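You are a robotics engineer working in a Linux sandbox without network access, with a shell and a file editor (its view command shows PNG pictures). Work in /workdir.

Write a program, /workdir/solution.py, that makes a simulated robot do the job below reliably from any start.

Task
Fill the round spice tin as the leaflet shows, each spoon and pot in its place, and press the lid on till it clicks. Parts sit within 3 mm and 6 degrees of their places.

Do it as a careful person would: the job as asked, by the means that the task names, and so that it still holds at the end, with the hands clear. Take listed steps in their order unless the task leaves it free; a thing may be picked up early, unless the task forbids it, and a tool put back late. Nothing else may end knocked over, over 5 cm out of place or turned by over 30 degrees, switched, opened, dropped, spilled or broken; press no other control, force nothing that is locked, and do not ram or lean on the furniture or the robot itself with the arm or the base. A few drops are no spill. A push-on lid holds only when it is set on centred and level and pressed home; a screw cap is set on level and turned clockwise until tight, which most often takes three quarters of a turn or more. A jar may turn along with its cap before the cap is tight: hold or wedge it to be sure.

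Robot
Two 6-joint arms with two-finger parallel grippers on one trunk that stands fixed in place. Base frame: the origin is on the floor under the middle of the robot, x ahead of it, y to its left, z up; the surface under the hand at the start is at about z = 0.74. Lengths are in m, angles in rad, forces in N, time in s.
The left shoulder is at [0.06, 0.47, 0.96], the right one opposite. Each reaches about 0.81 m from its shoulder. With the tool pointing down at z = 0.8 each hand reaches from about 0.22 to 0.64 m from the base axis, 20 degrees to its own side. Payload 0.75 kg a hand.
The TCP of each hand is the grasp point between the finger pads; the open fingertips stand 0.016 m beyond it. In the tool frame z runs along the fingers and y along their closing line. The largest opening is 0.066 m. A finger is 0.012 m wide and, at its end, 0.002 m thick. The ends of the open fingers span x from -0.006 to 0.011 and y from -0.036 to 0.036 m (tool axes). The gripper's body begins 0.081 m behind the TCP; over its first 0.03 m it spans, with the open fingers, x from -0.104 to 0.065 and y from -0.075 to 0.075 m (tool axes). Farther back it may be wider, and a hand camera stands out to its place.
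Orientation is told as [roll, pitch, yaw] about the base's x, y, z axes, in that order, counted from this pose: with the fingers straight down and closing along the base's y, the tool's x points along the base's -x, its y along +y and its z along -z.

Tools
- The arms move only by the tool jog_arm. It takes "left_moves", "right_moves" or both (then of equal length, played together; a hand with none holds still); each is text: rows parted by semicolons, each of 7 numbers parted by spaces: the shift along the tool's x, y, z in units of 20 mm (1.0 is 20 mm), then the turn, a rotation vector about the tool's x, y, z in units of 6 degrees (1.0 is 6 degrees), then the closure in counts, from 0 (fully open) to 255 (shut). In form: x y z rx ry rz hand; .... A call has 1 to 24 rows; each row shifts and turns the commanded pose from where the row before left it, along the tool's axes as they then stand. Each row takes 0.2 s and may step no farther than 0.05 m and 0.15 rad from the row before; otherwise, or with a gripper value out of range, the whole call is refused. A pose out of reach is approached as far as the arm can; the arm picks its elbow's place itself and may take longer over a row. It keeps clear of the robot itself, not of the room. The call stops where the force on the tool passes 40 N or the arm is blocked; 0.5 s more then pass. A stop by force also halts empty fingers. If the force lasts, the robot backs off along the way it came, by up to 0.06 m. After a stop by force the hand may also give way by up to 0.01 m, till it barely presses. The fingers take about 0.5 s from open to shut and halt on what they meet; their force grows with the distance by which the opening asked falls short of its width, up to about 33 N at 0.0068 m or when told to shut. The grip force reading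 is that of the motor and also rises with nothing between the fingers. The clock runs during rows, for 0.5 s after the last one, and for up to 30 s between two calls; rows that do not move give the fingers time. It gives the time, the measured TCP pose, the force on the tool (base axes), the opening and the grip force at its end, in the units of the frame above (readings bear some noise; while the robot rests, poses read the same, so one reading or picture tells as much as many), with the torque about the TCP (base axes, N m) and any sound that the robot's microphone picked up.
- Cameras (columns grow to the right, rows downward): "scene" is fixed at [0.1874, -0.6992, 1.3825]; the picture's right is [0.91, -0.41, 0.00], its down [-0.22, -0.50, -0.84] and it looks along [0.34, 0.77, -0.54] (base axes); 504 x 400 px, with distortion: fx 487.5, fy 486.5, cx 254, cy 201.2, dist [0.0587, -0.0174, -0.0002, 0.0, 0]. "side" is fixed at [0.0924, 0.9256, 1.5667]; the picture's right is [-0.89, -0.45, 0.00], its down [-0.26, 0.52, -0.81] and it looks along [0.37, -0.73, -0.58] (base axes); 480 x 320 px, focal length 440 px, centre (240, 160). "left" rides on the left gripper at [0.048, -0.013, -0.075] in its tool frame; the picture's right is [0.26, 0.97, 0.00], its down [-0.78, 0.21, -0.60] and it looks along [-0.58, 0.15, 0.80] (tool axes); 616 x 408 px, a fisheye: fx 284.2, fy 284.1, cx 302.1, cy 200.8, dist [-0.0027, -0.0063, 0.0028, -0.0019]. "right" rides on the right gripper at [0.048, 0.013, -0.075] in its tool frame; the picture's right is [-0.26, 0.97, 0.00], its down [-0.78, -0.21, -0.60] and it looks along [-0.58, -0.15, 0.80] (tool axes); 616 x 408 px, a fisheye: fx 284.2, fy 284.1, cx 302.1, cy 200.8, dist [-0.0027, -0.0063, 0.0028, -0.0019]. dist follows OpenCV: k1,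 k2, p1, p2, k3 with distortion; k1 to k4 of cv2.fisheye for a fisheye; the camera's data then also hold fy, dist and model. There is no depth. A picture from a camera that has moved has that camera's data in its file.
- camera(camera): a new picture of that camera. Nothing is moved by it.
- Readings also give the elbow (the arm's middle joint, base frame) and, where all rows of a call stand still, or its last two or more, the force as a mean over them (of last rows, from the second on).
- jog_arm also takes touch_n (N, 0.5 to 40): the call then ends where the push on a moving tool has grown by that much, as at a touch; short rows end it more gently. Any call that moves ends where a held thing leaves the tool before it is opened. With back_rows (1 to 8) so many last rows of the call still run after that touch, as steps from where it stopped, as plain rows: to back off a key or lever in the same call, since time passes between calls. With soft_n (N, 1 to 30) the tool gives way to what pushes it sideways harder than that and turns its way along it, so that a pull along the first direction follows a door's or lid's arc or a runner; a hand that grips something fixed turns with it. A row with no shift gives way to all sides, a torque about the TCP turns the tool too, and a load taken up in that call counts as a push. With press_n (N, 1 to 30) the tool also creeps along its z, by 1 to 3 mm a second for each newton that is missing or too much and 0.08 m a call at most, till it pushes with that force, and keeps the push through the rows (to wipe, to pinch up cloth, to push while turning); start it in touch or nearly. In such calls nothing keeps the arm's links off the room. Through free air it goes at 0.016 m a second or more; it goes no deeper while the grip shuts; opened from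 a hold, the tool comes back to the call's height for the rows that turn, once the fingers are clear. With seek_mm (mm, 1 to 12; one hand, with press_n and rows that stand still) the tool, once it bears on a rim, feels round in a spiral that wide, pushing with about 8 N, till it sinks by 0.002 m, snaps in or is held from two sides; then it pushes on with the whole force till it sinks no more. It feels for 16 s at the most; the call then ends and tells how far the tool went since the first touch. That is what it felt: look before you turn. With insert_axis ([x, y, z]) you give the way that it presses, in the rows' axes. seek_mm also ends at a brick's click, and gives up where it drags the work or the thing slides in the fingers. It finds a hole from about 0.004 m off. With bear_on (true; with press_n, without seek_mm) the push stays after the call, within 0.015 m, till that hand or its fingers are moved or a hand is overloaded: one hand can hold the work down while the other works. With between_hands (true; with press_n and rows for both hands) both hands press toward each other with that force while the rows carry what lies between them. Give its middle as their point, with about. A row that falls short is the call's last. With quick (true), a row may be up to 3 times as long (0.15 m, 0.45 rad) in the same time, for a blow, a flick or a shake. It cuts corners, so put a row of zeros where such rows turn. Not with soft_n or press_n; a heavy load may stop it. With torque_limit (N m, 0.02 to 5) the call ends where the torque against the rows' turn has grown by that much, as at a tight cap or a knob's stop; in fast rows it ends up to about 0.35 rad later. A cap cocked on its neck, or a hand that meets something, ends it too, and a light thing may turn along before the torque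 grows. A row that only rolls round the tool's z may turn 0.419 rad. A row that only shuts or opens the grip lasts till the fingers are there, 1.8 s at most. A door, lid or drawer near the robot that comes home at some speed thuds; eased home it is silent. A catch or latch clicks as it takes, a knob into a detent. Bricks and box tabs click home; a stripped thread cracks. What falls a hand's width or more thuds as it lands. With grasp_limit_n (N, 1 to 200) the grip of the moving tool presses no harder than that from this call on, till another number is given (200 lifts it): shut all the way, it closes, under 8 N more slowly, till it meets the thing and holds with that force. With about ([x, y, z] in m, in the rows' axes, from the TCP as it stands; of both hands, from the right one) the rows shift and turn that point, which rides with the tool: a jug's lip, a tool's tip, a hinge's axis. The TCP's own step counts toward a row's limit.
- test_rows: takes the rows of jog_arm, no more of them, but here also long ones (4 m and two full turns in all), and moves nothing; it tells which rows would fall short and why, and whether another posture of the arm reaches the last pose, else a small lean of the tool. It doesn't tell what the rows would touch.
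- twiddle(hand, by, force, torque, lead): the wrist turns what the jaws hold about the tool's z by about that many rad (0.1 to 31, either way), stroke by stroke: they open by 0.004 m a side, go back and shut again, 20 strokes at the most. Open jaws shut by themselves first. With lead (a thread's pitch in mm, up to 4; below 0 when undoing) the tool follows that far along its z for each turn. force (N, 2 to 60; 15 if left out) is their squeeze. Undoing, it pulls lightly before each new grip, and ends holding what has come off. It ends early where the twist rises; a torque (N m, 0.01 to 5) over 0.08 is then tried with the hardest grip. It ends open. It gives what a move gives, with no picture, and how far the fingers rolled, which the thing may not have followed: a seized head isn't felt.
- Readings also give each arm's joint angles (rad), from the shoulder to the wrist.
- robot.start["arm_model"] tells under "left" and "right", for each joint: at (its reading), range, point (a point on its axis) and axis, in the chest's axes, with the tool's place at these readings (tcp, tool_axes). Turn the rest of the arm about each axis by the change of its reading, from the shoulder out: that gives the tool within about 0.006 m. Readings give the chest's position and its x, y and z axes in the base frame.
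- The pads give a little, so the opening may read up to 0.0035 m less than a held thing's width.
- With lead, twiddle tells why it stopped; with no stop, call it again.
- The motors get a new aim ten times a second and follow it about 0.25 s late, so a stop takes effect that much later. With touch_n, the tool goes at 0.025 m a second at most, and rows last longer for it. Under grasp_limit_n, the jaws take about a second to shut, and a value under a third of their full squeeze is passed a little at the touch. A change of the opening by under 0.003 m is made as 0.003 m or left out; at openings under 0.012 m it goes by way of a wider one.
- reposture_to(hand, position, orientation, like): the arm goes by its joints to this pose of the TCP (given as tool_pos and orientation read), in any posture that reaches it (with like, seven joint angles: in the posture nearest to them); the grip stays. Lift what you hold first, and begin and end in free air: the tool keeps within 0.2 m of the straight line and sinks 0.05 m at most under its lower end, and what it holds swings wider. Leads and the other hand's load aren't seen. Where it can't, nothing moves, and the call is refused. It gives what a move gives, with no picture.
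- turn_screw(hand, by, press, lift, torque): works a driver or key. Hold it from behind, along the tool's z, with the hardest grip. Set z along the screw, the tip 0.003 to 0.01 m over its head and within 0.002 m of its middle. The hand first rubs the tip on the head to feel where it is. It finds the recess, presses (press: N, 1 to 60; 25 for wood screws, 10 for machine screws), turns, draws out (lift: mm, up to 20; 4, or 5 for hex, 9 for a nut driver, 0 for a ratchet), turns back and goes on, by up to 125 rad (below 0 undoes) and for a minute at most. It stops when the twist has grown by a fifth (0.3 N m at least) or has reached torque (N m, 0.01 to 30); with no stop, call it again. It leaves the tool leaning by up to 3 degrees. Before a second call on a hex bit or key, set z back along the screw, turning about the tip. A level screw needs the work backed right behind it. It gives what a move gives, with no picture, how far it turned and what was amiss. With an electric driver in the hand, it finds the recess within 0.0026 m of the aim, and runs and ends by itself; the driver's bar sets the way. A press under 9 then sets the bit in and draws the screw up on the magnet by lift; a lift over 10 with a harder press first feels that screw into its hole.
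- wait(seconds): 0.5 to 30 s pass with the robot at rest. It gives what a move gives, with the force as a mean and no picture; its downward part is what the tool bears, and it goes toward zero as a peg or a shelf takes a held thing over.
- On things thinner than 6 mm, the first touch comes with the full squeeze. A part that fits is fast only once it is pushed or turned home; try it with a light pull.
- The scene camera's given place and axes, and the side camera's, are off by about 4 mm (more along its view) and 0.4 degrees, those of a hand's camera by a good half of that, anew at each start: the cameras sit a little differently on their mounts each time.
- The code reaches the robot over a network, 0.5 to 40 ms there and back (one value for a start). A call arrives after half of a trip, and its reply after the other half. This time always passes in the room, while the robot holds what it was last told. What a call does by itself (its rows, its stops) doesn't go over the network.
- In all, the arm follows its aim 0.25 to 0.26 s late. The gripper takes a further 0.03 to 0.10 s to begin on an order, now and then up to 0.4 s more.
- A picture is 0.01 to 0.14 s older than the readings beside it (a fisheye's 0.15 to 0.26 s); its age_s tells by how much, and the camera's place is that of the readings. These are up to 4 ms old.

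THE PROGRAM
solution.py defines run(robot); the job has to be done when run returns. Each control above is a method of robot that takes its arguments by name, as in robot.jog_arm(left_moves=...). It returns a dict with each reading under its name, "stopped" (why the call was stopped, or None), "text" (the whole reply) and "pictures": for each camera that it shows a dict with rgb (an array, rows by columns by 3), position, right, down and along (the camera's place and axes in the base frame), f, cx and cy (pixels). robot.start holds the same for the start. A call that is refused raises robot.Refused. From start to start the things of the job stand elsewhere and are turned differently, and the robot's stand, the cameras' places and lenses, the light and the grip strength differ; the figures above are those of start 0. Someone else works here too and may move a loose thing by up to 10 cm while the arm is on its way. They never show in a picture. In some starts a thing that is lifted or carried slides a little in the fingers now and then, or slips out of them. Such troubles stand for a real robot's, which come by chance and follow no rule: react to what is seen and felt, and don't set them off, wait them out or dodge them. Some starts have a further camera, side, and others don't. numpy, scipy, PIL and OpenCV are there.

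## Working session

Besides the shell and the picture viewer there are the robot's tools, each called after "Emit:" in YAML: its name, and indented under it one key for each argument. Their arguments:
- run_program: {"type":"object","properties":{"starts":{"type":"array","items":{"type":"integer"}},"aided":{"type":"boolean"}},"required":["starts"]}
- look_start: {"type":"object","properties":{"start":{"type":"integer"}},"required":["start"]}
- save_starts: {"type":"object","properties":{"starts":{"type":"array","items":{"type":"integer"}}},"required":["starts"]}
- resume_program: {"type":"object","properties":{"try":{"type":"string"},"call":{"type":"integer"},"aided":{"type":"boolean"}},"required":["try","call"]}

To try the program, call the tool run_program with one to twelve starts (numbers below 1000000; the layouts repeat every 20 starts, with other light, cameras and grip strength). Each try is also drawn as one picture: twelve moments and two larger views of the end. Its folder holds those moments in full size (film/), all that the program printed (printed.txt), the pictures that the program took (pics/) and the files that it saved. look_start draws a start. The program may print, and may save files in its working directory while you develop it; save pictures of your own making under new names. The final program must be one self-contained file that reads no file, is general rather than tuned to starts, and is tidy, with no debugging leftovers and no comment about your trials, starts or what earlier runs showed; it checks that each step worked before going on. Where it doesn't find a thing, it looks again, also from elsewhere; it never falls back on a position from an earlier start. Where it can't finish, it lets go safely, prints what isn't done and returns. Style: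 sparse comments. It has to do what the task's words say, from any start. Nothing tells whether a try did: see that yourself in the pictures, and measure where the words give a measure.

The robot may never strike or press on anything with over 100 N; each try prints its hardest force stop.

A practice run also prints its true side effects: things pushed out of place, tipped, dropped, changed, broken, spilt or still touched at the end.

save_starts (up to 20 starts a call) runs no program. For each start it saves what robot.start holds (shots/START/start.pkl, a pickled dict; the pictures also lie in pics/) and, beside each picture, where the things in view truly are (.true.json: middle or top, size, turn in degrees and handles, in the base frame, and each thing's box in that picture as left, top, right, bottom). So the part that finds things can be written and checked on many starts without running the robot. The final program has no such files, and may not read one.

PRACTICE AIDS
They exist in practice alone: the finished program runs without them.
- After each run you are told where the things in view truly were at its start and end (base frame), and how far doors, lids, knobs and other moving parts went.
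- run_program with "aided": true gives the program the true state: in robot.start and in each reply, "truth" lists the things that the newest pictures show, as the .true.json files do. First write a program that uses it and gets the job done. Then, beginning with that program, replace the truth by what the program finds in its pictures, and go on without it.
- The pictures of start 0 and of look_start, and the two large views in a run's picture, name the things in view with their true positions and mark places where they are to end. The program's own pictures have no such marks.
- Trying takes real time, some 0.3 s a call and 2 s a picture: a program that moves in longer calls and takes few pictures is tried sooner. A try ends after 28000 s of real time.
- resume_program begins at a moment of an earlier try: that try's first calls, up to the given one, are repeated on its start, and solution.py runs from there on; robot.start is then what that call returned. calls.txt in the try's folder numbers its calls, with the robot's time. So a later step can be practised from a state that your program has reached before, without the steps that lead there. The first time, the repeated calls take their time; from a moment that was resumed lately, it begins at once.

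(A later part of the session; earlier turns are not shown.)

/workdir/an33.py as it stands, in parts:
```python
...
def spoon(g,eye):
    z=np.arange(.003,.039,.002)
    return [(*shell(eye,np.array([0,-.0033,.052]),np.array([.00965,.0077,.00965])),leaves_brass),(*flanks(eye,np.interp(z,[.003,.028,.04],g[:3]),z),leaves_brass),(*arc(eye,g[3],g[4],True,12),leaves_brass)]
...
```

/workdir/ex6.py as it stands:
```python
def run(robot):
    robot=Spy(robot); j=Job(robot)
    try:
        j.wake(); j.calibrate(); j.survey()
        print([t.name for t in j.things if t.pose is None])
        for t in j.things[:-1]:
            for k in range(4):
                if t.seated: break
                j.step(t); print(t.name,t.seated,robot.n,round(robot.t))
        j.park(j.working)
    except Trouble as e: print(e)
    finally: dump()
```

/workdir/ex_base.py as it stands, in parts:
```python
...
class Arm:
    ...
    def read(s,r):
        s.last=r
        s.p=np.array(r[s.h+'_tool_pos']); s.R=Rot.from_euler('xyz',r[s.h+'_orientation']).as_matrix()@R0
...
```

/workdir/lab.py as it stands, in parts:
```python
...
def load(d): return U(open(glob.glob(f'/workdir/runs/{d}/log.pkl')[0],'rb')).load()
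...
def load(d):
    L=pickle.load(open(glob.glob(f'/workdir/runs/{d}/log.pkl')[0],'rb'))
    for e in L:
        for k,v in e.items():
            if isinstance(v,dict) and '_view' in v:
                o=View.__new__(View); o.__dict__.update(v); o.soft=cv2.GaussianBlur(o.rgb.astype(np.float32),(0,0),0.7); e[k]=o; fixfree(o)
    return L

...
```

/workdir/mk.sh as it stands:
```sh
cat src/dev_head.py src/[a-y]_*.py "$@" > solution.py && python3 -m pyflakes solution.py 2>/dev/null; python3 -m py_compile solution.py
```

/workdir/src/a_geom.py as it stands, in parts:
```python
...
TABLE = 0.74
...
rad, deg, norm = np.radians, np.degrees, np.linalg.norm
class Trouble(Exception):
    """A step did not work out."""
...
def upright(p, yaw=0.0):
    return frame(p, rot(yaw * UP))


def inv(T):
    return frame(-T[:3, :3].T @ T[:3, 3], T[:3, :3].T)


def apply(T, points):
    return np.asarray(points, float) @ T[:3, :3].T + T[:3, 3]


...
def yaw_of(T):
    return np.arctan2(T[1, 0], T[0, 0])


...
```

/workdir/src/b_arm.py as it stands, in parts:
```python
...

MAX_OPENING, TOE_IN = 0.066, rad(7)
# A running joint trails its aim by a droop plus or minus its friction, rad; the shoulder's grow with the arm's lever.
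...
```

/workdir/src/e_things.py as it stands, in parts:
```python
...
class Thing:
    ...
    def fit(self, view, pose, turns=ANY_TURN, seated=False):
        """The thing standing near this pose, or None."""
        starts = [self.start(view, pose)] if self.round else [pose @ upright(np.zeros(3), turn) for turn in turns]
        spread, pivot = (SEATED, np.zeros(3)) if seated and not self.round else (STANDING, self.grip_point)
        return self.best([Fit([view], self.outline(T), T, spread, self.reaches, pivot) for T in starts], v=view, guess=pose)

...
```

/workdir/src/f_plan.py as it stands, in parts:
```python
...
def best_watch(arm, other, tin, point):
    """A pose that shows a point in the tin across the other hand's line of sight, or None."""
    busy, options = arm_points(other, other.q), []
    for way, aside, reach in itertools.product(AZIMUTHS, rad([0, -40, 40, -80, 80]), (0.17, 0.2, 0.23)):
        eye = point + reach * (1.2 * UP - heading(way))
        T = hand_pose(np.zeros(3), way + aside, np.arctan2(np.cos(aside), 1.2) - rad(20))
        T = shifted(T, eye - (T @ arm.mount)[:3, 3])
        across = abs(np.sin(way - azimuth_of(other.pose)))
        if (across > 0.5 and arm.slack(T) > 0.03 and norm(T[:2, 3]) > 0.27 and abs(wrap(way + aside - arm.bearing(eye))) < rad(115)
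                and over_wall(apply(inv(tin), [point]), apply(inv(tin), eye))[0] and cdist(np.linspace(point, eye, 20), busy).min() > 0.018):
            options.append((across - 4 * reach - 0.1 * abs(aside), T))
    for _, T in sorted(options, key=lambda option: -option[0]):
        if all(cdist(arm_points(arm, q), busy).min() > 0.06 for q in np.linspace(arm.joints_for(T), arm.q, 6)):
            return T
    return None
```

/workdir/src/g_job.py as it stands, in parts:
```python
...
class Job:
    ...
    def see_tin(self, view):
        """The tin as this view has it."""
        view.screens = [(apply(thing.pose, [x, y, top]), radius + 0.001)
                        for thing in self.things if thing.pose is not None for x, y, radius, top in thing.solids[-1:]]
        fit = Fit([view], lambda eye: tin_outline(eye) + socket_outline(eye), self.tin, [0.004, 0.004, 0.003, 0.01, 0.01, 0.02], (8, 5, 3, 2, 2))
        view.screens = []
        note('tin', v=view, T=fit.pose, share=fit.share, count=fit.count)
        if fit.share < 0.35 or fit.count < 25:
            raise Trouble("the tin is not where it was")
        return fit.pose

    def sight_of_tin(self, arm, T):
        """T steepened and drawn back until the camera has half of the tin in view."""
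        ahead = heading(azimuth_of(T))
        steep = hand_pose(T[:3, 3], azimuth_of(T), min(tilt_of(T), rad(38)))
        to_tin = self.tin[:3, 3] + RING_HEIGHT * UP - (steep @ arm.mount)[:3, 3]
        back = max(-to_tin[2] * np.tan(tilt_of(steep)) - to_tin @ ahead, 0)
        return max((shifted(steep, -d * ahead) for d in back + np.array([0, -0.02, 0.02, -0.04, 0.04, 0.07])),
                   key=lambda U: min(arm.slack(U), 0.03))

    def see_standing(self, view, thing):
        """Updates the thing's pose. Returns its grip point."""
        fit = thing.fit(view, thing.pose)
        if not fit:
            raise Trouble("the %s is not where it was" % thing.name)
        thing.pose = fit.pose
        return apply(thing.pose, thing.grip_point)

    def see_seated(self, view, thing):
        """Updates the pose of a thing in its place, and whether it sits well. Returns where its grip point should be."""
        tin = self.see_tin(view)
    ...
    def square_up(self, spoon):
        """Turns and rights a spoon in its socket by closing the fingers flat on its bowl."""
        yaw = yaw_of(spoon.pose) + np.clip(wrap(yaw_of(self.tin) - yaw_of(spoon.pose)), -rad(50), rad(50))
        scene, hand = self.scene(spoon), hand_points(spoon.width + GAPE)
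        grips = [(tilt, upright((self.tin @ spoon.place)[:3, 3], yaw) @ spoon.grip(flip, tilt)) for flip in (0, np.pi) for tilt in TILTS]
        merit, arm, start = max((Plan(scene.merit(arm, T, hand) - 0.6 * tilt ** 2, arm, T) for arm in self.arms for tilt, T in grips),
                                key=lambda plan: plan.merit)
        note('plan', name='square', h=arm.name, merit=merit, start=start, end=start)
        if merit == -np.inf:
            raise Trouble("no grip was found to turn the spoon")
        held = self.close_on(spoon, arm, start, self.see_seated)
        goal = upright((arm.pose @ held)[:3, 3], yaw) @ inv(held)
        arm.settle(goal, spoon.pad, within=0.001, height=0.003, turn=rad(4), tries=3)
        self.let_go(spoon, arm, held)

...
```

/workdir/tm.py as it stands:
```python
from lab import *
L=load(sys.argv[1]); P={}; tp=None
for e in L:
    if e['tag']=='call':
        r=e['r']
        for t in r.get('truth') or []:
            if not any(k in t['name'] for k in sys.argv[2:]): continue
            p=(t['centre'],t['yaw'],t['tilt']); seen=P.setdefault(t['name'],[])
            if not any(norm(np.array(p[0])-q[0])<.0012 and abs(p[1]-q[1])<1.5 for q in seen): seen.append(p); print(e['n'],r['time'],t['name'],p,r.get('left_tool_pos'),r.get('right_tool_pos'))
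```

Emit:
run_program:
  starts: [0,3]
  aided: true

```text
start 0: the program ran to its end; ended at 311 s after 209 calls; force stops 0; side effects: sx spoon0 is still touched; picture: runs/016_start0/film.png
truly, at the start (base frame, m): spice tin middle [0.422, -0.116, 0.762], turned -85.0 degrees; salt pot middle [0.403, 0.117, 0.767], turned 82.0 degrees; chilli pot middle [0.502, 0.047, 0.767], turned 90.0 degrees; turmeric pot middle [0.304, 0.123, 0.767], turned 108.0 degrees; cardamom pot middle [0.294, 0.043, 0.767], turned 87.0 degrees; cumin pot middle [0.556, 0.143, 0.767], turned 91.0 degrees; pepper pot middle [0.403, 0.04, 0.767], turned 110.0 degrees; coriander pot middle [0.486, 0.147, 0.767], turned 85.0 degrees; spice spoon middle [0.65, 0.121, 0.779], turned -86.0 degrees; spice spoon middle [0.655, 0.051, 0.779], turned -86.0 degrees; spice tin lid middle [0.668, -0.134, 0.772], turned 91.0 degrees; mister pump middle [0.409, 0.215, 0.817], turned -90.0 degrees; mister cap middle [0.33, 0.225, 0.765], turned 90.0 degrees; spray button middle [0.33, 0.288, 0.756], turned -90.0 degrees; mister bottle middle [0.39, 0.362, 0.81], turned -90.0 degrees; mister collar middle [0.41, 0.28, 0.76], turned 90.0 degrees
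truly, at the end (base frame, m): spice tin middle [0.418, -0.117, 0.762], turned -87.0 degrees; salt pot middle [0.403, 0.117, 0.767], turned 82.0 degrees; chilli pot middle [0.502, 0.047, 0.767], turned 90.0 degrees; turmeric pot middle [0.304, 0.123, 0.767], turned 108.0 degrees; cardamom pot middle [0.294, 0.043, 0.767], turned 87.0 degrees; cumin pot middle [0.556, 0.143, 0.767], turned 91.0 degrees; pepper pot middle [0.403, 0.04, 0.767], turned 110.0 degrees; coriander pot middle [0.486, 0.147, 0.767], turned 85.0 degrees; spice spoon middle [0.34, -0.116, 0.793], turned -87.0 degrees; spice spoon middle [0.382, -0.187, 0.775], turned -85.0 degrees; spice tin lid middle [0.668, -0.134, 0.772], turned 91.0 degrees; kulfi cone middle [0.426, -0.319, 0.764], turned -90.0 degrees; cone lid middle [0.317, -0.33, 0.75], turned 90.0 degrees; cone rest middle [0.425, -0.355, 0.746], turned -90.0 degrees; kulfi cone middle [0.426, -0.391, 0.764], turned -90.0 degrees; cone lid middle [0.317, -0.404, 0.75], turned 90.0 degrees
[]
spoon False 155 237
spoon True 172 261
the spoon is not in the hand

start 3: the program ran to its end; ended at 311 s after 210 calls; force stops 0; side effects: sx spoon1 is still touched; picture: runs/016_start3/film.png
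truly, at the start (base frame, m): spice tin middle [0.411, -0.119, 0.762], turned -78.0 degrees; salt pot middle [0.396, 0.145, 0.767], turned 105.0 degrees; chilli pot middle [0.534, 0.048, 0.767], turned 80.0 degrees; turmeric pot middle [0.301, 0.126, 0.767], turned 86.0 degrees; cardamom pot middle [0.328, 0.047, 0.767], turned 91.0 degrees; cumin pot middle [0.558, 0.143, 0.767], turned 80.0 degrees; pepper pot middle [0.447, 0.046, 0.767], turned 100.0 degrees; coriander pot middle [0.479, 0.141, 0.767], turned 80.0 degrees; spice spoon middle [0.661, 0.125, 0.779], turned -86.0 degrees; spice spoon middle [0.666, 0.055, 0.779], turned -86.0 degrees; spice tin lid middle [0.649, -0.115, 0.772], turned 90.0 degrees; mister pump middle [0.409, 0.215, 0.817], turned -90.0 degrees; mister cap middle [0.33, 0.225, 0.765], turned 90.0 degrees; kulfi cone middle [0.426, -0.319, 0.764], turned -90.0 degrees; spray button middle [0.33, 0.288, 0.756], turned -90.0 degrees; cone lid middle [0.317, -0.33, 0.75], turned 90.0 degrees
truly, at the end (base frame, m): spice tin middle [0.407, -0.119, 0.762], turned -80.0 degrees; salt pot middle [0.396, 0.145, 0.767], turned 105.0 degrees; chilli pot middle [0.534, 0.048, 0.767], turned 80.0 degrees; turmeric pot middle [0.301, 0.126, 0.767], turned 86.0 degrees; cardamom pot middle [0.328, 0.047, 0.767], turned 91.0 degrees; cumin pot middle [0.558, 0.143, 0.767], turned 80.0 degrees; pepper pot middle [0.447, 0.046, 0.767], turned 100.0 degrees; coriander pot middle [0.479, 0.141, 0.767], turned 80.0 degrees; spice spoon middle [0.381, -0.191, 0.775], turned -80.0 degrees; spice spoon middle [0.332, -0.132, 0.781], turned -80.0 degrees; spice tin lid middle [0.649, -0.115, 0.772], turned 90.0 degrees; cone lid middle [0.317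, -0.33, 0.75], turned 90.0 degrees; kulfi cone middle [0.426, -0.319, 0.764], turned -90.0 degrees; cone rest middle [0.425, -0.355, 0.746], turned -90.0 degrees; kulfi cone middle [0.426, -0.391, 0.764], turned -90.0 degrees; cone lid middle [0.317, -0.404, 0.75], turned 90.0 degrees
[]
spoon False 152 232
spoon True 174 262
the spoon is not in the hand
```

```bash
cd /workdir && cat lv.py | head -80; python3 lv.py runs/016_start0 t 156 400
```

```text
# usage: lv.py run [text from to] | [pic i j k ...]
from lab import *
import lab
lab.note=lambda *a,**k:0
def tru(TR,name,T):
    c=apply(T,[0,0,{'spoon':.031,'lid':.032,'spice tin':.022}.get(name,.027)]); t=[t for t in TR if t['name'].endswith(name)]
    if not t: return ''
    t=min(t,key=lambda t:norm(c-t['centre'])); return '| err %s yaw %d tilt %d'%((c-t['centre'])*1e3,t['yaw'],t['tilt'])
def txt(L,a=0,b=10**9,calls=False):
    n=0; TR=[]; np.set_printoptions(precision=1)
    for i,e in enumerate(L):
        t=e['tag']
        if t=='call': n=e['n']
        if t=='call' and e['r'].get('truth'): TR=e['r']['truth']
        if not a<=i<b: continue
        P=lambda T:'%s yaw %.0f lean %.1f'%(T[:3,3]*1e3,deg(yaw_of(T)),deg(lean_of(T)))
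        if t=='call':
            r=e['r']
            if calls or r.get('stopped') or 'sound' in r.get('text','').lower() or 'hear' in r.get('text',''):
                h='left' if 'left_moves' in e['kw'] else 'right'
                print(i,'#',n,e['name'],h,round(r.get('time',0),1),r.get('stopped'),np.array(r.get(h+'_tool_pos',0))*1e3,np.array(r.get(h+'_force',0)),r.get(h+'_opening'),[r[k] for k in r if 'sound' in k])
        elif t=='fit': print(i,'#',n,'fit',e['name'],'%.2f/%d n%d'%(e['share'],e['count'],e['n']),P(e['T']),'d',(e['T'][:3,3]-e['guess'][:3,3])*1e3,tru(TR,e['name'],e['T']))
        elif t=='tin': print(i,'#',n,'tin','%.2f/%d'%(e['share'],e['count']),P(e['T']),tru(TR,'spice tin',e['T']))
        elif t=='plan': print(i,'#',n,'PLAN',e['name'],e['h'],'merit %.1f tilt %.0f az %.0f -> %.0f'%(e['merit'],deg(np.arccos(-e['start'][2,2])),deg(azimuth_of(e['start'])),deg(azimuth_of(e['end']))))
        elif t=='gripped': print(i,'#',n,'gripped',e['opening'])
        elif t=='down': print(i,'#',n,'down',e['miss']*1e3,'lean %.1f'%deg(e['lean']))
        elif t=='sits': print(i,'#',n,'SITS',e['name'],e['miss'][:3]*1e3,deg(e['miss'][3:]))
        elif t=='calib': print(i,'#',n,'calib',P(e['tin']),np.abs(e['misses']).mean(0))
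        elif t=='msg': print(i,'#',n,'MSG',e['text'])
def pic(L,idx,out='v/a.png',cols=3):
    ims=[]
    for i in idx:
        e=L[i]; v=e['v']
        if e['tag']=='fit':
            th=[t for t in leaflet() if t.name==e['name']][0]; T=e['T']
            r={'spoon':(77,51),'lid':(308,204)}.get(th.name,(154,102)); im,d=big(v,v.project(apply(T,th.grip_point*(.65 if th.name=='spoon' else 1))),r,308/r[0],.75); O=th.outline(T)
        else: im,d=big(v,s=1,g=.75); T=e.get('T'); O=tin_outline
        if T is not None:
            for p,_,_ in O(apply(inv(T),v.eye)):
                if len(p): d(v.project(apply(T,p)),(255,0,255),1)
        cv2.putText(im,str(i),(5,20),0,.7,(255,255,0),2); ims.append(im)
    mont(ims,out,min(cols,len(ims)))
if __name__=='__main__':
    L=load(sys.argv[1]); m=sys.argv[2] if len(sys.argv)>2 else 't'; a=[int(x) for x in sys.argv[3:]]
    if m=='p': pic(L,a)
    else: txt(L,*a,calls=m=='c')Traceback (most recent call last):
  File "/workdir/lv.py", line 44, in <module>
    L=load(sys.argv[1]); m=sys.argv[2] if len(sys.argv)>2 else 't'; a=[int(x) for x in sys.argv[3:]]
  File "/workdir/lab.py", line 12, in load
    L=pickle.load(open(glob.glob(f'/workdir/runs/{d}/log.pkl')[0],'rb'))
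                       ~~~~~~~~~~~~~~~~~~~~~~~~~~~~~~~~~~~~~~~^^^
IndexError: list index out of range
```

```bash
cd /workdir && python3 lv.py 016_start0 t 156 400; python3 lv.py 016_start3 t 156 400; cat pv.py
```

```text
157 # 104 PLAN spoon left merit -6.5 tilt 56 az -47 -> -71
163 # 109 fit spoon 0.79/33 n8 [659.2  55.4 748.4] yaw -87 lean 0.3 d [-2.  -0.2  0.4] | err [4.3 4.4 0.4] yaw -86 tilt 0
169 # 114 fit spoon 0.66/41 n8 [658.1  56.3 748.9] yaw -85 lean 0.1 d [-1.1  0.9  0.6] | err [3.2 5.2 0.9] yaw -86 tilt 0
175 # 119 gripped 0.0054
176 # 119 MSG turn 20 merit -3.5 az -71
181 # 123 tin 0.77/221 [ 427.9 -113.4  740. ] yaw -85 lean 0.1 | err [ 5.8  2.6 -0. ] yaw -85 tilt 0
182 # 123 fit spoon 0.75/33 n10 [359.5 -77.4 826.9] yaw -65 lean 20.8 d [-2.   1.8  2.2] | err [4.6 1.8 2.8] yaw -65 tilt 14
190 # 130 tin 0.73/72 [ 426.9 -112.5  740.9] yaw -85 lean 0.2 | err [4.8 3.5 0.9] yaw -85 tilt 0
191 # 130 tin 0.55/152 [ 428.6 -113.2  738.9] yaw -85 lean 0.4 | err [ 6.8  2.9 -1.1] yaw -85 tilt 0
192 # 130 fit spoon 0.67/59 n10 [ 396.9 -191.1  775.7] yaw -65 lean 8.7 d [ 2.5 -4.7 -3.1] | err [4.9 3.1 0.4] yaw -65 tilt 8
212 # 149 tin 0.58/72 [ 427.2 -112.5  740.7] yaw -85 lean 0.5 | err [5.1 3.7 0.7] yaw -86 tilt 0
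213 # 149 tin 0.55/155 [ 428.  -113.   739.3] yaw -85 lean 0.5 | err [ 6.2  3.1 -0.7] yaw -86 tilt 0
214 # 149 fit spoon 0.57/25 n5 [ 392.3 -180.6  752.7] yaw -68 lean 3.9 d [-1.   2.7  0. ] | err [5.  3.1 0.6] yaw -68 tilt 2
215 # 149 down [-2.   0.3  7.5] lean 3.9
222 # 155 tin 0.68/73 [ 427.4 -112.   740.3] yaw -86 lean 0.4 | err [5.3 4.1 0.3] yaw -86 tilt 0
223 # 155 fit spoon 0.64/37 n1 [ 393.4 -182.9  744.1] yaw -70 lean 1.4 d [-0.2 -0.2  0.7] | err [6.1 1.7 0.1] yaw -69 tilt 0
224 # 155 SITS spoon [ 0.4 -0.7  0.7] [ 1.1  1.4 15.2]
225 # 155 PLAN square right merit -2.5 tilt 7 az 95 -> 95
231 # 160 tin 0.77/148 [ 427.6 -113.7  740.9] yaw -85 lean 0.2 | err [5.6 2.2 0.9] yaw -86 tilt 0
232 # 160 fit spoon 0.76/31 n1 [ 394.  -184.3  743.8] yaw -68 lean 0.7 d [0.1 0.1 0.1] | err [ 6.   1.1 -0.2] yaw -69 tilt 0
233 # 160 SITS spoon [0.1 0.5 0.1] [-0.9  0.2 17.4]
238 # 164 tin 0.76/118 [ 427.8 -113.7  741.6] yaw -86 lean 0.2 | err [5.7 2.3 1.6] yaw -86 tilt 0
239 # 164 fit spoon 0.61/28 n1 [ 394.1 -184.2  744.5] yaw -68 lean 0.6 d [0.2 0.1 0.1] | err [6.1 1.2 0.5] yaw -69 tilt 0
240 # 164 SITS spoon [0.2 0.5 0.1] [-0.8  0.2 17.7]
243 # 166 gripped 0.0054
250 # 172 tin 0.65/94 [ 424.  -115.2  741. ] yaw -87 lean 0.3 | err [5.9 1.7 1. ] yaw -88 tilt 0
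251 # 172 fit spoon 0.72/31 n1 [ 388.1 -184.8  743.7] yaw -85 lean 0.4 d [0.  0.  0.1] | err [ 6.   2.4 -0.3] yaw -85 tilt 0
252 # 172 SITS spoon [0.  0.3 0.1] [-0.6 -0.   2.1]
253 # 172 PLAN spoon left merit -3.7 tilt 33 az -25 -> -89
259 # 177 fit spoon 0.78/40 n8 [652.9 131.3 748. ] yaw -88 lean 0.1 d [-1.7  6.2  0. ] | err [4.9 4.3 0. ] yaw -88 tilt 0
264 # 181 fit spoon 0.70/42 n8 [651.8 130.8 749. ] yaw -86 lean 0.4 d [-1.1 -0.5  1. ] | err [3.7 4.1 1. ] yaw -88 tilt 0
269 # 185 gripped 0.0043
270 # 185 MSG turn 0 merit -1.4 az -89
275 # 189 tin 0.78/210 [ 423.8 -114.6  740.3] yaw -87 lean 0.1 | err [5.8 2.5 0.3] yaw -88 tilt 0
276 # 189 fit spoon 0.61/27 n10 [353.5 -96.3 816.4] yaw -85 lean 7.7 d [-0.7 -4.9 -3.4] | err [ 5.4 -4.5 -5.9] yaw -86 tilt 10
284 # 196 tin 0.70/152 [ 423.7 -114.6  740.9] yaw -87 lean 0.2 | err [5.7 2.5 0.9] yaw -88 tilt 0
285 # 196 tin 0.67/92 [ 426.1 -114.5  739. ] yaw -87 lean 0.2 | err [ 8.2  2.6 -1. ] yaw -88 tilt 0
286 # 196 fit spoon 0.48/27 n10 [ 346.  -122.7  778. ] yaw -87 lean 2.3 d [ 0.4 -0.5 -0.4] | err [ 6.4 -3.5 -6.1] yaw -87 tilt 4
300 # 209 tin 0.70/130 [ 423.7 -114.6  741. ] yaw -87 lean 0.1 | err [5.7 2.4 1. ] yaw -87 tilt 0
301 # 209 tin 0.66/88 [ 426.  -114.8  738.7] yaw -87 lean 0.2 | err [ 8.1  2.2 -1.3] yaw -87 tilt 0
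302 # 209 fit spoon 0.32/10 n5 [ 344.  -112.9  755.2] yaw -87 lean 6.3 d [-1.   6.7  0.3] | err [ 5.4  0.1 -7. ] yaw -87 tilt 3
156 # 104 fit lid 0.33/54 n1 [ 404.  -117.9  739.7] yaw -4 lean 1.7 d [-1.6  0.9 -0.3] | err [-244.9   -2.    -0.3] yaw 90 tilt 0
157 # 104 fit lid 0.44/83 n1 [ 407.7 -117.7  738.9] yaw -6 lean 1.4 d [ 2.1  1.1 -1.1] | err [-241.3   -3.5   -1.1] yaw 90 tilt 0
158 # 104 fit lid 0.36/88 n1 [ 409.6 -115.4  737.6] yaw -4 lean 2.6 d [ 4.   3.4 -2.4] | err [-238.8    0.9   -2.4] yaw 90 tilt 0
160 # 104 PLAN spoon left merit -6.5 tilt 56 az -57 -> -74
165 # 108 fit spoon 0.67/36 n8 [654.3 129.5 747.1] yaw -85 lean 0.4 d [-0.8 -0.4 -0.9] | err [-6.7  4.6 -0.9] yaw -86 tilt 0
174 # 116 fit spoon 0.73/45 n8 [652.2 131.2 746.8] yaw -83 lean 0.4 d [-2.1  1.7 -0.3] | err [-8.8  6.3 -1.2] yaw -86 tilt 0
179 # 120 gripped 0.0052
180 # 120 MSG turn 10 merit -3.4 az -74
185 # 124 tin 0.77/189 [ 407.1 -115.5  740.1] yaw -78 lean 0.0 | err [-3.9  3.5  0.1] yaw -78 tilt 0
186 # 124 fit spoon 0.73/32 n10 [354.8 -87.4 832.8] yaw -68 lean 15.0 d [ 1.1 -2.8 -0.8] | err [-5.6  3.6 -0.2] yaw -69 tilt 15
194 # 131 tin 0.68/58 [ 406.5 -115.7  740.1] yaw -78 lean 0.5 | err [-4.7  3.4  0.1] yaw -78 tilt 0
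195 # 131 tin 0.59/151 [ 406.6 -115.7  738.1] yaw -78 lean 0.8 | err [-4.2  3.5 -1.9] yaw -78 tilt 0
196 # 131 fit spoon 0.69/60 n10 [ 384.9 -195.4  783.2] yaw -68 lean 1.7 d [ 0.3 -0.7 -0.6] | err [-5.4  3.5 -0.8] yaw -68 tilt 0
212 # 146 tin 0.56/74 [ 405.8 -115.3  740.1] yaw -77 lean 0.5 | err [-5.4  2.8  0.1] yaw -78 tilt 0
213 # 146 tin 0.55/143 [ 406.3 -114.7  739.2] yaw -78 lean 0.7 | err [-4.5  3.5 -0.8] yaw -78 tilt 0
214 # 146 fit spoon 0.57/25 n5 [ 382.6 -189.7  751.8] yaw -70 lean 3.4 d [ 0.1 -0.8  0. ] | err [-5.1  2.6 -0.3] yaw -71 tilt 3
215 # 146 down [-0.2  1.   9.3] lean 3.4
222 # 152 tin 0.60/70 [ 406.  -114.3  740.8] yaw -78 lean 0.6 | err [-5.2  3.8  0.7] yaw -78 tilt 0
223 # 152 fit spoon 0.61/35 n1 [ 382.5 -189.   744.3] yaw -66 lean 1.0 d [ 0.2 -0.   0.5] | err [-4.5  2.5  0.3] yaw -68 tilt 0
224 # 152 SITS spoon [ 0.5 -0.6  0.5] [ 1.2  0.6 11.5]
225 # 152 PLAN square right merit -2.5 tilt 14 az -79 -> -79
232 # 158 tin 0.66/69 [ 406.7 -114.   739.2] yaw -78 lean 0.2 | err [-4.3  3.9 -0.8] yaw -78 tilt 0
233 # 158 fit spoon 0.54/28 n1 [ 382.3 -188.5  742.1] yaw -67 lean 2.0 d [ 0.3 -0.2  0.2] | err [-5.1  2.5 -1.9] yaw -68 tilt 0
234 # 158 SITS spoon [-0.  -0.9  0.2] [ 1.5 -1.  11.4]
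242 # 165 tin 0.58/61 [ 406.5 -113.9  740.1] yaw -78 lean 0.2 | err [-4.5  4.   0.1] yaw -78 tilt 0
243 # 165 fit spoon 0.52/28 n1 [ 381.9 -188.6  743.3] yaw -65 lean 2.0 d [-0.3 -0.2  0.4] | err [-5.2  2.4 -0.7] yaw -68 tilt 0
244 # 165 SITS spoon [-0.3 -1.   0.4] [ 1.9 -0.2 13.2]
249 # 169 gripped 0.0056
255 # 174 tin 0.55/72 [ 402.9 -115.1  740.1] yaw -80 lean 0.3 | err [-4.2  4.   0.1] yaw -80 tilt 0
256 # 174 fit spoon 0.56/25 n1 [ 376.1 -188.6  743.4] yaw -78 lean 1.0 d [ 0.4 -0.1  0.3] | err [-5.   1.9 -0.6] yaw -80 tilt 0
257 # 174 SITS spoon [ 0.5 -0.6  0.3] [1.1 0.1 2.4]
258 # 174 PLAN spoon left merit -4.3 tilt 48 az -36 -> -83
265 # 180 fit spoon 0.77/34 n8 [656.9  59.  747.8] yaw -83 lean 0.3 d [-5.6 -1.7 -0.2] | err [-7.1  4.1 -0.2] yaw -84 tilt 0
270 # 184 fit spoon 0.79/49 n8 [655.3  59.6 747.8] yaw -82 lean 0.1 d [-1.5  0.7  0. ] | err [-8.7  4.7 -0.2] yaw -84 tilt 0
276 # 189 gripped 0.0052
277 # 189 MSG turn 0 merit -2.6 az -83
282 # 193 tin 0.79/228 [ 403.2 -115.4  740.1] yaw -80 lean 0.0 | err [-3.8  3.6  0.1] yaw -80 tilt 0
283 # 193 fit spoon 0.61/27 n10 [328.2 -87.8 824.8] yaw -78 lean 6.6 d [ 0.4 -4.   1.1] | err [-5.3  3.8 -0.4] yaw -78 tilt 7
291 # 200 tin 0.74/173 [ 403.  -114.6  740.6] yaw -80 lean 0.1 | err [-4.   4.4  0.6] yaw -80 tilt 0
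292 # 200 tin 0.67/67 [ 404.4 -115.4  738.8] yaw -80 lean 0.1 | err [-2.6  3.6 -1.2] yaw -80 tilt 0
293 # 200 fit spoon 0.70/30 n10 [ 329.7 -132.8  783.3] yaw -80 lean 1.1 d [-0.1  0.3  0.1] | err [-5.9  4.3  0.2] yaw -80 tilt 1
304 # 210 tin 0.67/139 [ 402.7 -114.8  740.8] yaw -80 lean 0.1 | err [-4.3  4.2  0.8] yaw -80 tilt 0
305 # 210 tin 0.67/61 [ 405.3 -114.8  738.7] yaw -80 lean 0.4 | err [-1.5  4.2 -1.3] yaw -80 tilt 0
306 # 210 fit spoon 0.50/12 n5 [ 325.5 -126.2  750.7] yaw -80 lean 2.9 d [-0.2  1.3  0. ] | err [-6.2  4.3  0.6] yaw -80 tilt 2
# pv.py run i j k: held-spoon overlays
from lab import *
ims=[]
for arg in sys.argv[1:]:
    if 'start' in arg: L=load(arg); continue
    e=L[int(arg)]; sp=Spoon(1); T=e['T']
    for v in [e['v']]+([e['w']] if 'w' in e and e['w'].q is not e['v'].q and (e['w'].q!=e['v'].q).any() else []):
        near=norm(v.eye-T[:3,3])<.17; c=v.project(apply(T,[0,0,.024])); im,dd=big(v,c,(60,100) if near else (30,50),2.4 if near else 4.8,.65); cv2.putText(im,arg,(5,20),0,.7,(255,255,0),2); ims.append(im)
        eye=apply(inv(T),v.eye)
        for p,*_ in ([sp.stem(eye,e['low'],.037)] if 'low' in e else sp.outline(T)(eye)):
            if len(p): p=apply(T,p); dd(v.project(p[v.sees(p)]),(255,0,255),1.2)
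mont(ims,'v/a.png',min(5,len(ims)))
```

```bash
cd /workdir && python3 pv.py 016_start0 276 286 302 016_start3 293 306
```

```text
(no output)
```

View /workdir/v/a.png

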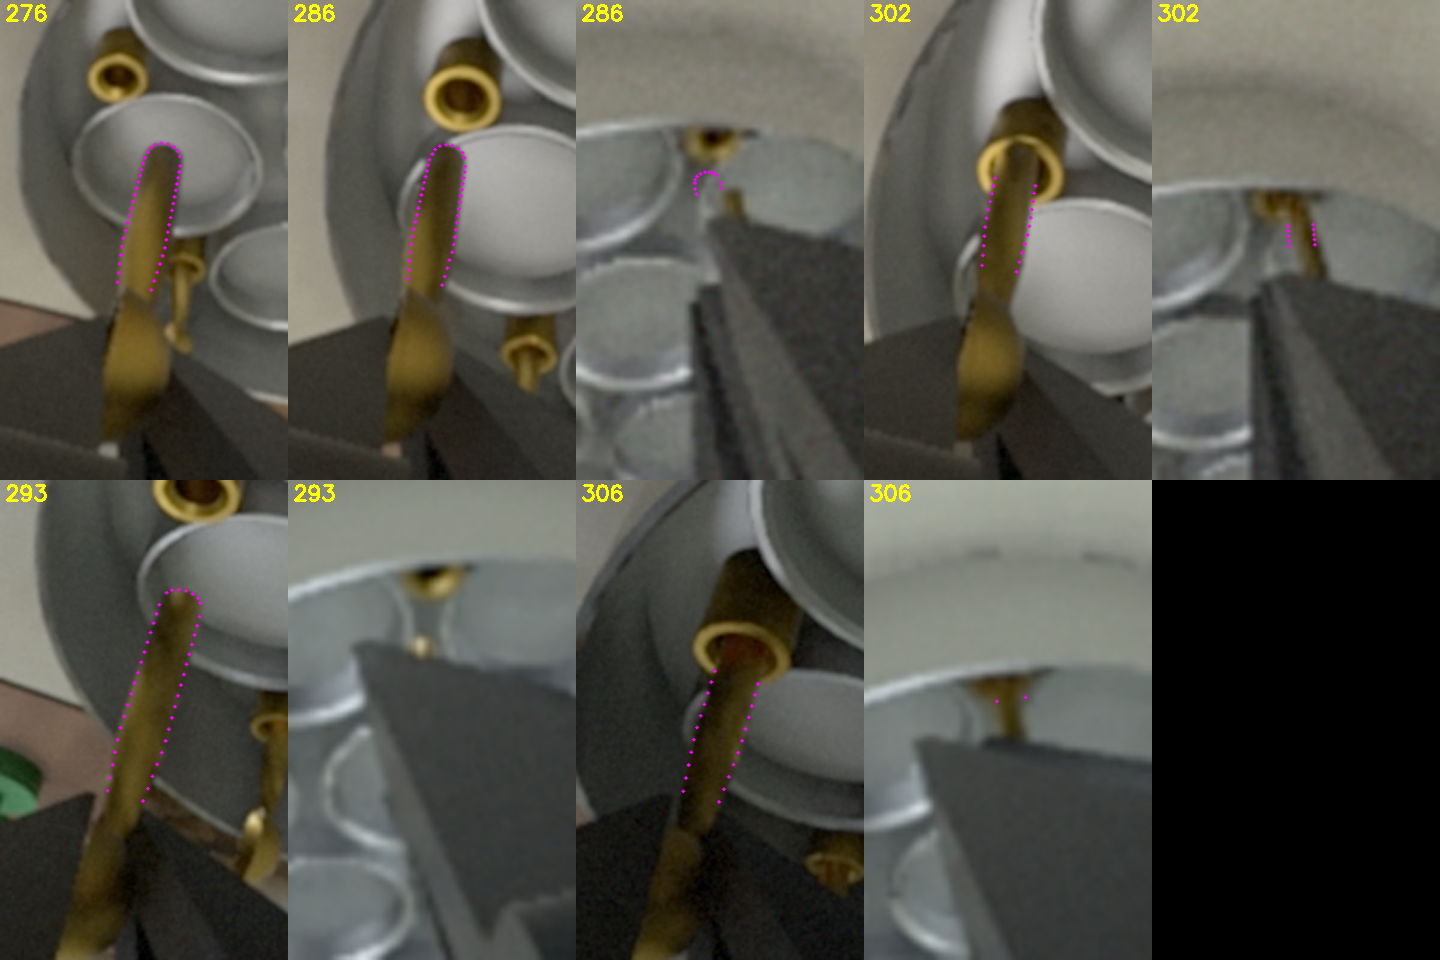

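```bash
cd /workdir && python3 tm.py 016_start0 'spice tin'; python3 tm.py 016_start3 'spice tin'; python3 lv.py 016_start0 c 233 252
```

```text
1 0.8 spice tin ([0.422, -0.116, 0.762], -85.0, 0) [0.3165, 0.1591, 1.0951] [0.3202, -0.1525, 1.0639]
1 0.8 spice tin lid ([0.668, -0.134, 0.772], 91.0, 0) [0.3165, 0.1591, 1.0951] [0.3202, -0.1525, 1.0639]
106 182.3 spice tin leaflet ([0.894, 0.037, 0.873], -89.0, 0) [0.6643, 0.0564, 0.8555] [0.327, -0.3338, 1.0411]
166 255.4 spice tin ([0.419, -0.116, 0.762], -87.0, 0) [0.3214, 0.3278, 1.0411] [0.3878, -0.1896, 0.7964]
167 256.3 spice tin ([0.418, -0.117, 0.762], -88.0, 0) [0.3213, 0.3279, 1.0411] [0.3857, -0.1911, 0.7965]
1 0.8 spice tin ([0.411, -0.119, 0.762], -78.0, 0) [0.3197, 0.1512, 1.0295] [0.3848, -0.1628, 0.9824]
1 0.8 spice tin lid ([0.649, -0.115, 0.772], 90.0, 0) [0.3197, 0.1512, 1.0295] [0.3848, -0.1628, 0.9824]
106 178.2 spice tin leaflet ([0.877, -0.025, 0.873], -93.0, 0) [0.6595, 0.1268, 0.8468] [0.3352, -0.3312, 1.0432]
169 256.7 spice tin ([0.407, -0.119, 0.762], -80.0, 0) [0.3362, 0.3236, 1.0456] [0.3868, -0.1928, 0.7944]
233 # 160 SITS spoon [0.1 0.5 0.1] [-0.9  0.2 17.4]
234 # 161 jog_arm right 249.8 None [ 387.8 -189.3  830.4] [0.3 0.7 2.9] 0.03 []
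235 # 162 jog_arm right 251.8 None [ 387.6 -191.3  797.1] [-0.5  0.8  2.9] 0.03 []
236 # 163 wait right 252.8 None [ 387.6 -191.4  796.9] [0.  0.1 3.7] 0.03 []
237 # 164 camera right 0 None 0.0 0 None []
238 # 164 tin 0.76/118 [ 427.8 -113.7  741.6] yaw -86 lean 0.2 | err [5.7 2.3 1.6] yaw -86 tilt 0
239 # 164 fit spoon 0.61/28 n1 [ 394.1 -184.2  744.5] yaw -68 lean 0.6 d [0.2 0.1 0.1] | err [6.1 1.2 0.5] yaw -69 tilt 0
240 # 164 SITS spoon [0.2 0.5 0.1] [-0.8  0.2 17.7]
241 # 165 jog_arm right 253.7 None [ 387.9 -190.2  796.4] [3.5 1.6 6.4] 0.03 []
242 # 166 jog_arm right 255.4 None [ 387.8 -189.6  796.4] [3.1 2.5 8.5] 0.0054 []
243 # 166 gripped 0.0054
244 # 167 jog_arm right 256.3 None [ 385.7 -191.1  796.5] [-1.6 -2.3  1.2] 0.0054 []
245 # 168 jog_arm right 257.2 None [ 386.8 -190.3  796.1] [ 2.5  1.7 10.3] 0.0054 []
246 # 169 jog_arm right 258.5 None [ 386.6 -190.4  795.5] [-1.6 -1.5  1.6] 0.0135 []
247 # 170 jog_arm right 260.4 None [ 384.  -191.9  827.8] [ 0.6  0.2 -5.4] 0.0135 []
248 # 171 wait right 261.4 None [ 384.2 -191.8  828.2] [ 1.7  0.5 -5.1] 0.0135 []
249 # 172 camera right 0 None 0.0 0 None []
250 # 172 tin 0.65/94 [ 424.  -115.2  741. ] yaw -87 lean 0.3 | err [5.9 1.7 1. ] yaw -88 tilt 0
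251 # 172 fit spoon 0.72/31 n1 [ 388.1 -184.8  743.7] yaw -85 lean 0.4 d [0.  0.  0.1] | err [ 6.   2.4 -0.3] yaw -85 tilt 0
```

```bash
cd /workdir && cat > an41.py <<'E'
from lab import *
np.set_printoptions(precision=1,suppress=True)
for run in sys.argv[1:]:
    L=load(run); print(run)
    for i,e in enumerate(L):
        if e['tag']=='gripped':
            H=e['held']; s=np.sign(H[1,1]); print(i,'gripped',e['opening'],'pt',apply(H,[0,0,.051])*1e3,'roll %.1f'%deg(np.arcsin(H[1,2]*s)),'side',s)
        if e['tag']=='fit' and 'low' in e:
            H=inv(e['v'].tool)@e['T']; s=np.sign(H[1,1]); print(i,'  held',e['low'],'%.2f'%e['share'],'pt',apply(H,[0,0,.051])*1e3,'roll %.1f'%deg(np.arcsin(H[1,2]*s)),'pitch %.1f'%deg(np.arcsin(H[0,2])), 'foot y %.1f'%(H[1,3]*1e3*s))
E
python3 an41.py 015_start0 015_start3 016_start0 016_start3; python3 pv.py 016_start0 232 239 251 016_start3 243 256
```

```text
015_start0
173 gripped 0.0051 pt [ 6.4 -1.5  2.7] roll -0.3 side 1.0
180   held 0 0.84 pt [5.9 0.3 0.5] roll -3.5 pitch -46.2 foot y 3.5
190   held 0 0.70 pt [ 7.1 -1.  -1.5] roll -5.2 pitch -44.3 foot y 3.7
209   held 0.016 0.70 pt [ 7.1 -0.5 -1.5] roll -4.8 pitch -43.1 foot y 3.8
218   held 0 0.66 pt [ 7.3 -0.9 -2. ] roll -5.3 pitch -43.0 foot y 3.9
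235   held 0.016 0.59 pt [ 7.5 -1.1 -2.1] roll -5.9 pitch -43.4 foot y 4.1
265 gripped 0.0054 pt [3.1 0.1 2. ] roll 0.2 side -1.0
295 gripped 0.0043 pt [3.5 0.9 1.9] roll 0.6 side 1.0
302   held 0 0.67 pt [2.8 0.4 1.2] roll -5.5 pitch -14.3 foot y 5.3
312   held 0 0.61 pt [ 2.5  0.2 -0.7] roll -5.2 pitch -28.9 foot y 4.8
331   held 0.016 0.53 pt [ 3.8  0.2 -1.5] roll -4.8 pitch -28.4 foot y 4.5
364 gripped 0.0054 pt [ 3.6  0.8 -0.1] roll 0.2 side -1.0
015_start3
185 gripped 0.0052 pt [ 3.8 -1.1  0.3] roll 1.2 side 1.0
192   held 0 0.59 pt [ 2.4 -0.6  0.1] roll -4.5 pitch -53.2 foot y 3.4
202   held 0 0.62 pt [ 3.6 -0.9 -0.1] roll -4.9 pitch -50.1 foot y 3.5
214   held 0.016 0.57 pt [ 2.9 -0.7  0.9] roll -4.4 pitch -52.8 foot y 3.2
243 gripped 0.0059 pt [ 4.5 -1.4  1.6] roll 0.7 side -1.0
266 gripped 0.0052 pt [2.9 0.5 0. ] roll -2.5 side -1.0
286 gripped 0.0056 pt [3.4 0.4 1.5] roll -1.2 side -1.0
293   held 0 0.61 pt [ 4.2 -0.4  0.8] roll -1.7 pitch 0.9 foot y 2.0
299   held 0 0.63 pt [ 4.9 -1.   6.2] roll -2.4 pitch 5.2 foot y 3.1
308   held 0.016 0.25 pt [ 4.9 -1.   6.2] roll -2.2 pitch 5.8 foot y 3.0
016_start0
175 gripped 0.0054 pt [ 2.8 -1.1  0.9] roll -4.1 side 1.0
182   held 0 0.75 pt [ 0.9 -0.6  1.2] roll -3.3 pitch -58.4 foot y 2.3
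192   held 0 0.67 pt [ 5.3 -0.3  1. ] roll -4.2 pitch -49.7 foot y 3.4
214   held 0.016 0.57 pt [ 4.3 -0.4  2.4] roll -4.1 pitch -54.9 foot y 3.2
243 gripped 0.0054 pt [2.6 0.1 0.6] roll -7.0 side -1.0
269 gripped 0.0043 pt [5.6 0.2 3.2] roll -6.0 side 1.0
276   held 0 0.61 pt [ 7.2 -0.3  6.5] roll -5.4 pitch -25.9 foot y 4.5
286   held 0 0.48 pt [8.7 0.8 6.1] roll -4.6 pitch -23.7 foot y 4.9
302   held 0.016 0.32 pt [9.6 0.7 5.7] roll -3.5 pitch -30.1 foot y 3.7
016_start3
179 gripped 0.0052 pt [1.2 0.4 0.4] roll -3.8 side 1.0
186   held 0 0.73 pt [ 1.4 -0.5  0.2] roll -4.6 pitch -53.0 foot y 3.6
196   held 0 0.69 pt [ 2.2 -0.7  0.1] roll -4.9 pitch -51.4 foot y 3.7
214   held 0.016 0.57 pt [ 1.7 -0.5  0.6] roll -4.7 pitch -51.4 foot y 3.6
249 gripped 0.0056 pt [ 0.3 -0.5  0.3] roll -6.8 side 1.0
276 gripped 0.0052 pt [ 3.6 -0.2  0.5] roll -4.8 side 1.0
283   held 0 0.61 pt [ 2.4 -0.2 -0.4] roll -5.1 pitch -42.1 foot y 4.3
293   held 0 0.70 pt [ 2.3 -0.8 -0.4] roll -5.5 pitch -42.4 foot y 4.2
306   held 0.016 0.50 pt [ 2.4 -0.9 -0.5] roll -5.6 pitch -43.7 foot y 4.0
```

```bash
cd /workdir && cat > ed.py <<'E'
def sub(f,a,b):
    f='src/'+f; s=open(f).read(); assert s.count(a)==1,(s.count(a),a); open(f,'w').write(s.replace(a,b))
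def between(f,a,b,new):
    f='src/'+f; s=open(f).read(); assert s.count(a)==1,(s.count(a),a); i=s.index(a); j=s.index(b,i+1) if b else len(s); open(f,'w').write(s[:i]+new+s[j:])
E
python3 - <<'E'
from ed import *
sub('f_plan.py',"np.arctan2(np.cos(aside), 1.2) - rad(20))","np.arctan2(np.cos(aside), 1.2) - rad(10))")
sub('b_arm.py',"0.066, rad(7)","0.066, rad(6.5)")
sub('g_job.py',"- 0.6 * tilt ** 2, arm, T)","- 3 * (tilt - spoon.best_tilt) ** 2, arm, T)")
sub('g_job.py',"""            raise Trouble("the tin is not where it was")
        return fit.pose
""","""            raise Trouble("the tin is not where it was")
        self.note_tin(fit.pose)
        return fit.pose

    def note_tin(self, T):
        T = upright(np.r_[T[:2, 3], TABLE], yaw_of(T))
        for thing in self.things:
            if thing.seated:
                thing.pose = T @ inv(self.tin) @ thing.pose
        self.tin = T
""")
sub('g_job.py',"""        if not fit:
            raise Trouble("the %s is not in the hand" % thing.name)
        thing.pose = fit.pose
        return tins[0], inv(views[0].tool) @ fit.pose""","""        if fit:
            thing.pose = fit.pose
        elif free or fit is not None:
            raise Trouble("the %s is not in the hand" % thing.name)
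        return tins[0], inv(views[0].tool) @ thing.pose""")
E
sh mk.sh ex6.py
```

```text
(no output)
```

Emit:
run_program:
  starts: [0,3]
  aided: true

```text
start 0: the program ran to its end; ended at 516 s after 364 calls; force stops 0; side effects: sx chilli is still touched; picture: runs/017_start0/film.png
truly, at the start (base frame, m): spice tin middle [0.422, -0.116, 0.762], turned -85.0 degrees; salt pot middle [0.403, 0.117, 0.767], turned 82.0 degrees; chilli pot middle [0.502, 0.047, 0.767], turned 90.0 degrees; turmeric pot middle [0.304, 0.123, 0.767], turned 108.0 degrees; cardamom pot middle [0.294, 0.043, 0.767], turned 87.0 degrees; cumin pot middle [0.556, 0.143, 0.767], turned 91.0 degrees; pepper pot middle [0.403, 0.04, 0.767], turned 110.0 degrees; coriander pot middle [0.486, 0.147, 0.767], turned 85.0 degrees; spice spoon middle [0.65, 0.121, 0.779], turned -86.0 degrees; spice spoon middle [0.655, 0.051, 0.779], turned -86.0 degrees; spice tin lid middle [0.668, -0.134, 0.772], turned 91.0 degrees; mister pump middle [0.409, 0.215, 0.817], turned -90.0 degrees; mister cap middle [0.33, 0.225, 0.765], turned 90.0 degrees; spray button middle [0.33, 0.288, 0.756], turned -90.0 degrees; mister bottle middle [0.39, 0.362, 0.81], turned -90.0 degrees; mister collar middle [0.41, 0.28, 0.76], turned 90.0 degrees
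truly, at the end (base frame, m): spice tin middle [0.411, -0.117, 0.762], turned -88.0 degrees; salt pot middle [0.412, -0.117, 0.771], turned 173.0 degrees; chilli pot middle [0.414, -0.181, 0.773], turned -1.0 degrees; turmeric pot middle [0.468, -0.148, 0.771], turned 128.0 degrees; cardamom pot middle [0.467, -0.084, 0.771], turned -54.0 degrees; cumin pot middle [0.556, 0.143, 0.767], turned 91.0 degrees; pepper pot middle [0.403, 0.04, 0.767], turned 110.0 degrees; coriander pot middle [0.486, 0.147, 0.767], turned 85.0 degrees; spice spoon middle [0.334, -0.12, 0.775], turned -88.0 degrees; spice spoon middle [0.374, -0.186, 0.775], turned -86.0 degrees; spice tin lid middle [0.668, -0.134, 0.772], turned 91.0 degrees; kulfi cone middle [0.426, -0.319, 0.764], turned -90.0 degrees; cone rest middle [0.425, -0.355, 0.746], turned -90.0 degrees; cone lid middle [0.317, -0.33, 0.75], turned 90.0 degrees; kulfi cone middle [0.568, -0.319, 0.764], turned -90.0 degrees; kulfi cone middle [0.426, -0.391, 0.764], turned -90.0 degrees
[]
spoon False 143 225
spoon True 161 251
spoon False 204 311
spoon True 224 338
salt pot True 255 379
cardamom pot True 297 431
turmeric pot True 331 474
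the tin is not where it was

start 3: the program ran to its end; ended at 295 s after 196 calls; force stops 0; side effects: sx spoon0 is still touched; picture: runs/017_start3/film.png
truly, at the start (base frame, m): spice tin middle [0.411, -0.119, 0.762], turned -78.0 degrees; salt pot middle [0.396, 0.145, 0.767], turned 105.0 degrees; chilli pot middle [0.534, 0.048, 0.767], turned 80.0 degrees; turmeric pot middle [0.301, 0.126, 0.767], turned 86.0 degrees; cardamom pot middle [0.328, 0.047, 0.767], turned 91.0 degrees; cumin pot middle [0.558, 0.143, 0.767], turned 80.0 degrees; pepper pot middle [0.447, 0.046, 0.767], turned 100.0 degrees; coriander pot middle [0.479, 0.141, 0.767], turned 80.0 degrees; spice spoon middle [0.661, 0.125, 0.779], turned -86.0 degrees; spice spoon middle [0.666, 0.055, 0.779], turned -86.0 degrees; spice tin lid middle [0.649, -0.115, 0.772], turned 90.0 degrees; mister pump middle [0.409, 0.215, 0.817], turned -90.0 degrees; mister cap middle [0.33, 0.225, 0.765], turned 90.0 degrees; kulfi cone middle [0.426, -0.319, 0.764], turned -90.0 degrees; spray button middle [0.33, 0.288, 0.756], turned -90.0 degrees; cone lid middle [0.317, -0.33, 0.75], turned 90.0 degrees
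truly, at the end (base frame, m): spice tin middle [0.409, -0.121, 0.762], turned -79.0 degrees; salt pot middle [0.396, 0.145, 0.767], turned 105.0 degrees; chilli pot middle [0.534, 0.048, 0.767], turned 80.0 degrees; turmeric pot middle [0.301, 0.126, 0.767], turned 86.0 degrees; cardamom pot middle [0.328, 0.047, 0.767], turned 91.0 degrees; cumin pot middle [0.558, 0.143, 0.767], turned 80.0 degrees; pepper pot middle [0.447, 0.046, 0.767], turned 100.0 degrees; coriander pot middle [0.479, 0.141, 0.767], turned 80.0 degrees; spice spoon middle [0.35, -0.076, 0.854], turned -101.0 degrees; spice spoon middle [0.384, -0.195, 0.775], turned -79.0 degrees; spice tin lid middle [0.649, -0.115, 0.772], turned 90.0 degrees; kulfi cone middle [0.426, -0.319, 0.764], turned -90.0 degrees; cone lid middle [0.317, -0.33, 0.75], turned 90.0 degrees; kulfi cone middle [0.426, -0.391, 0.764], turned -90.0 degrees; mister pump middle [0.409, 0.215, 0.817], turned -90.0 degrees; cone lid middle [0.317, -0.404, 0.75], turned 90.0 degrees
[]
spoon False 156 235
spoon True 177 264
the spoon is not in the hand
```

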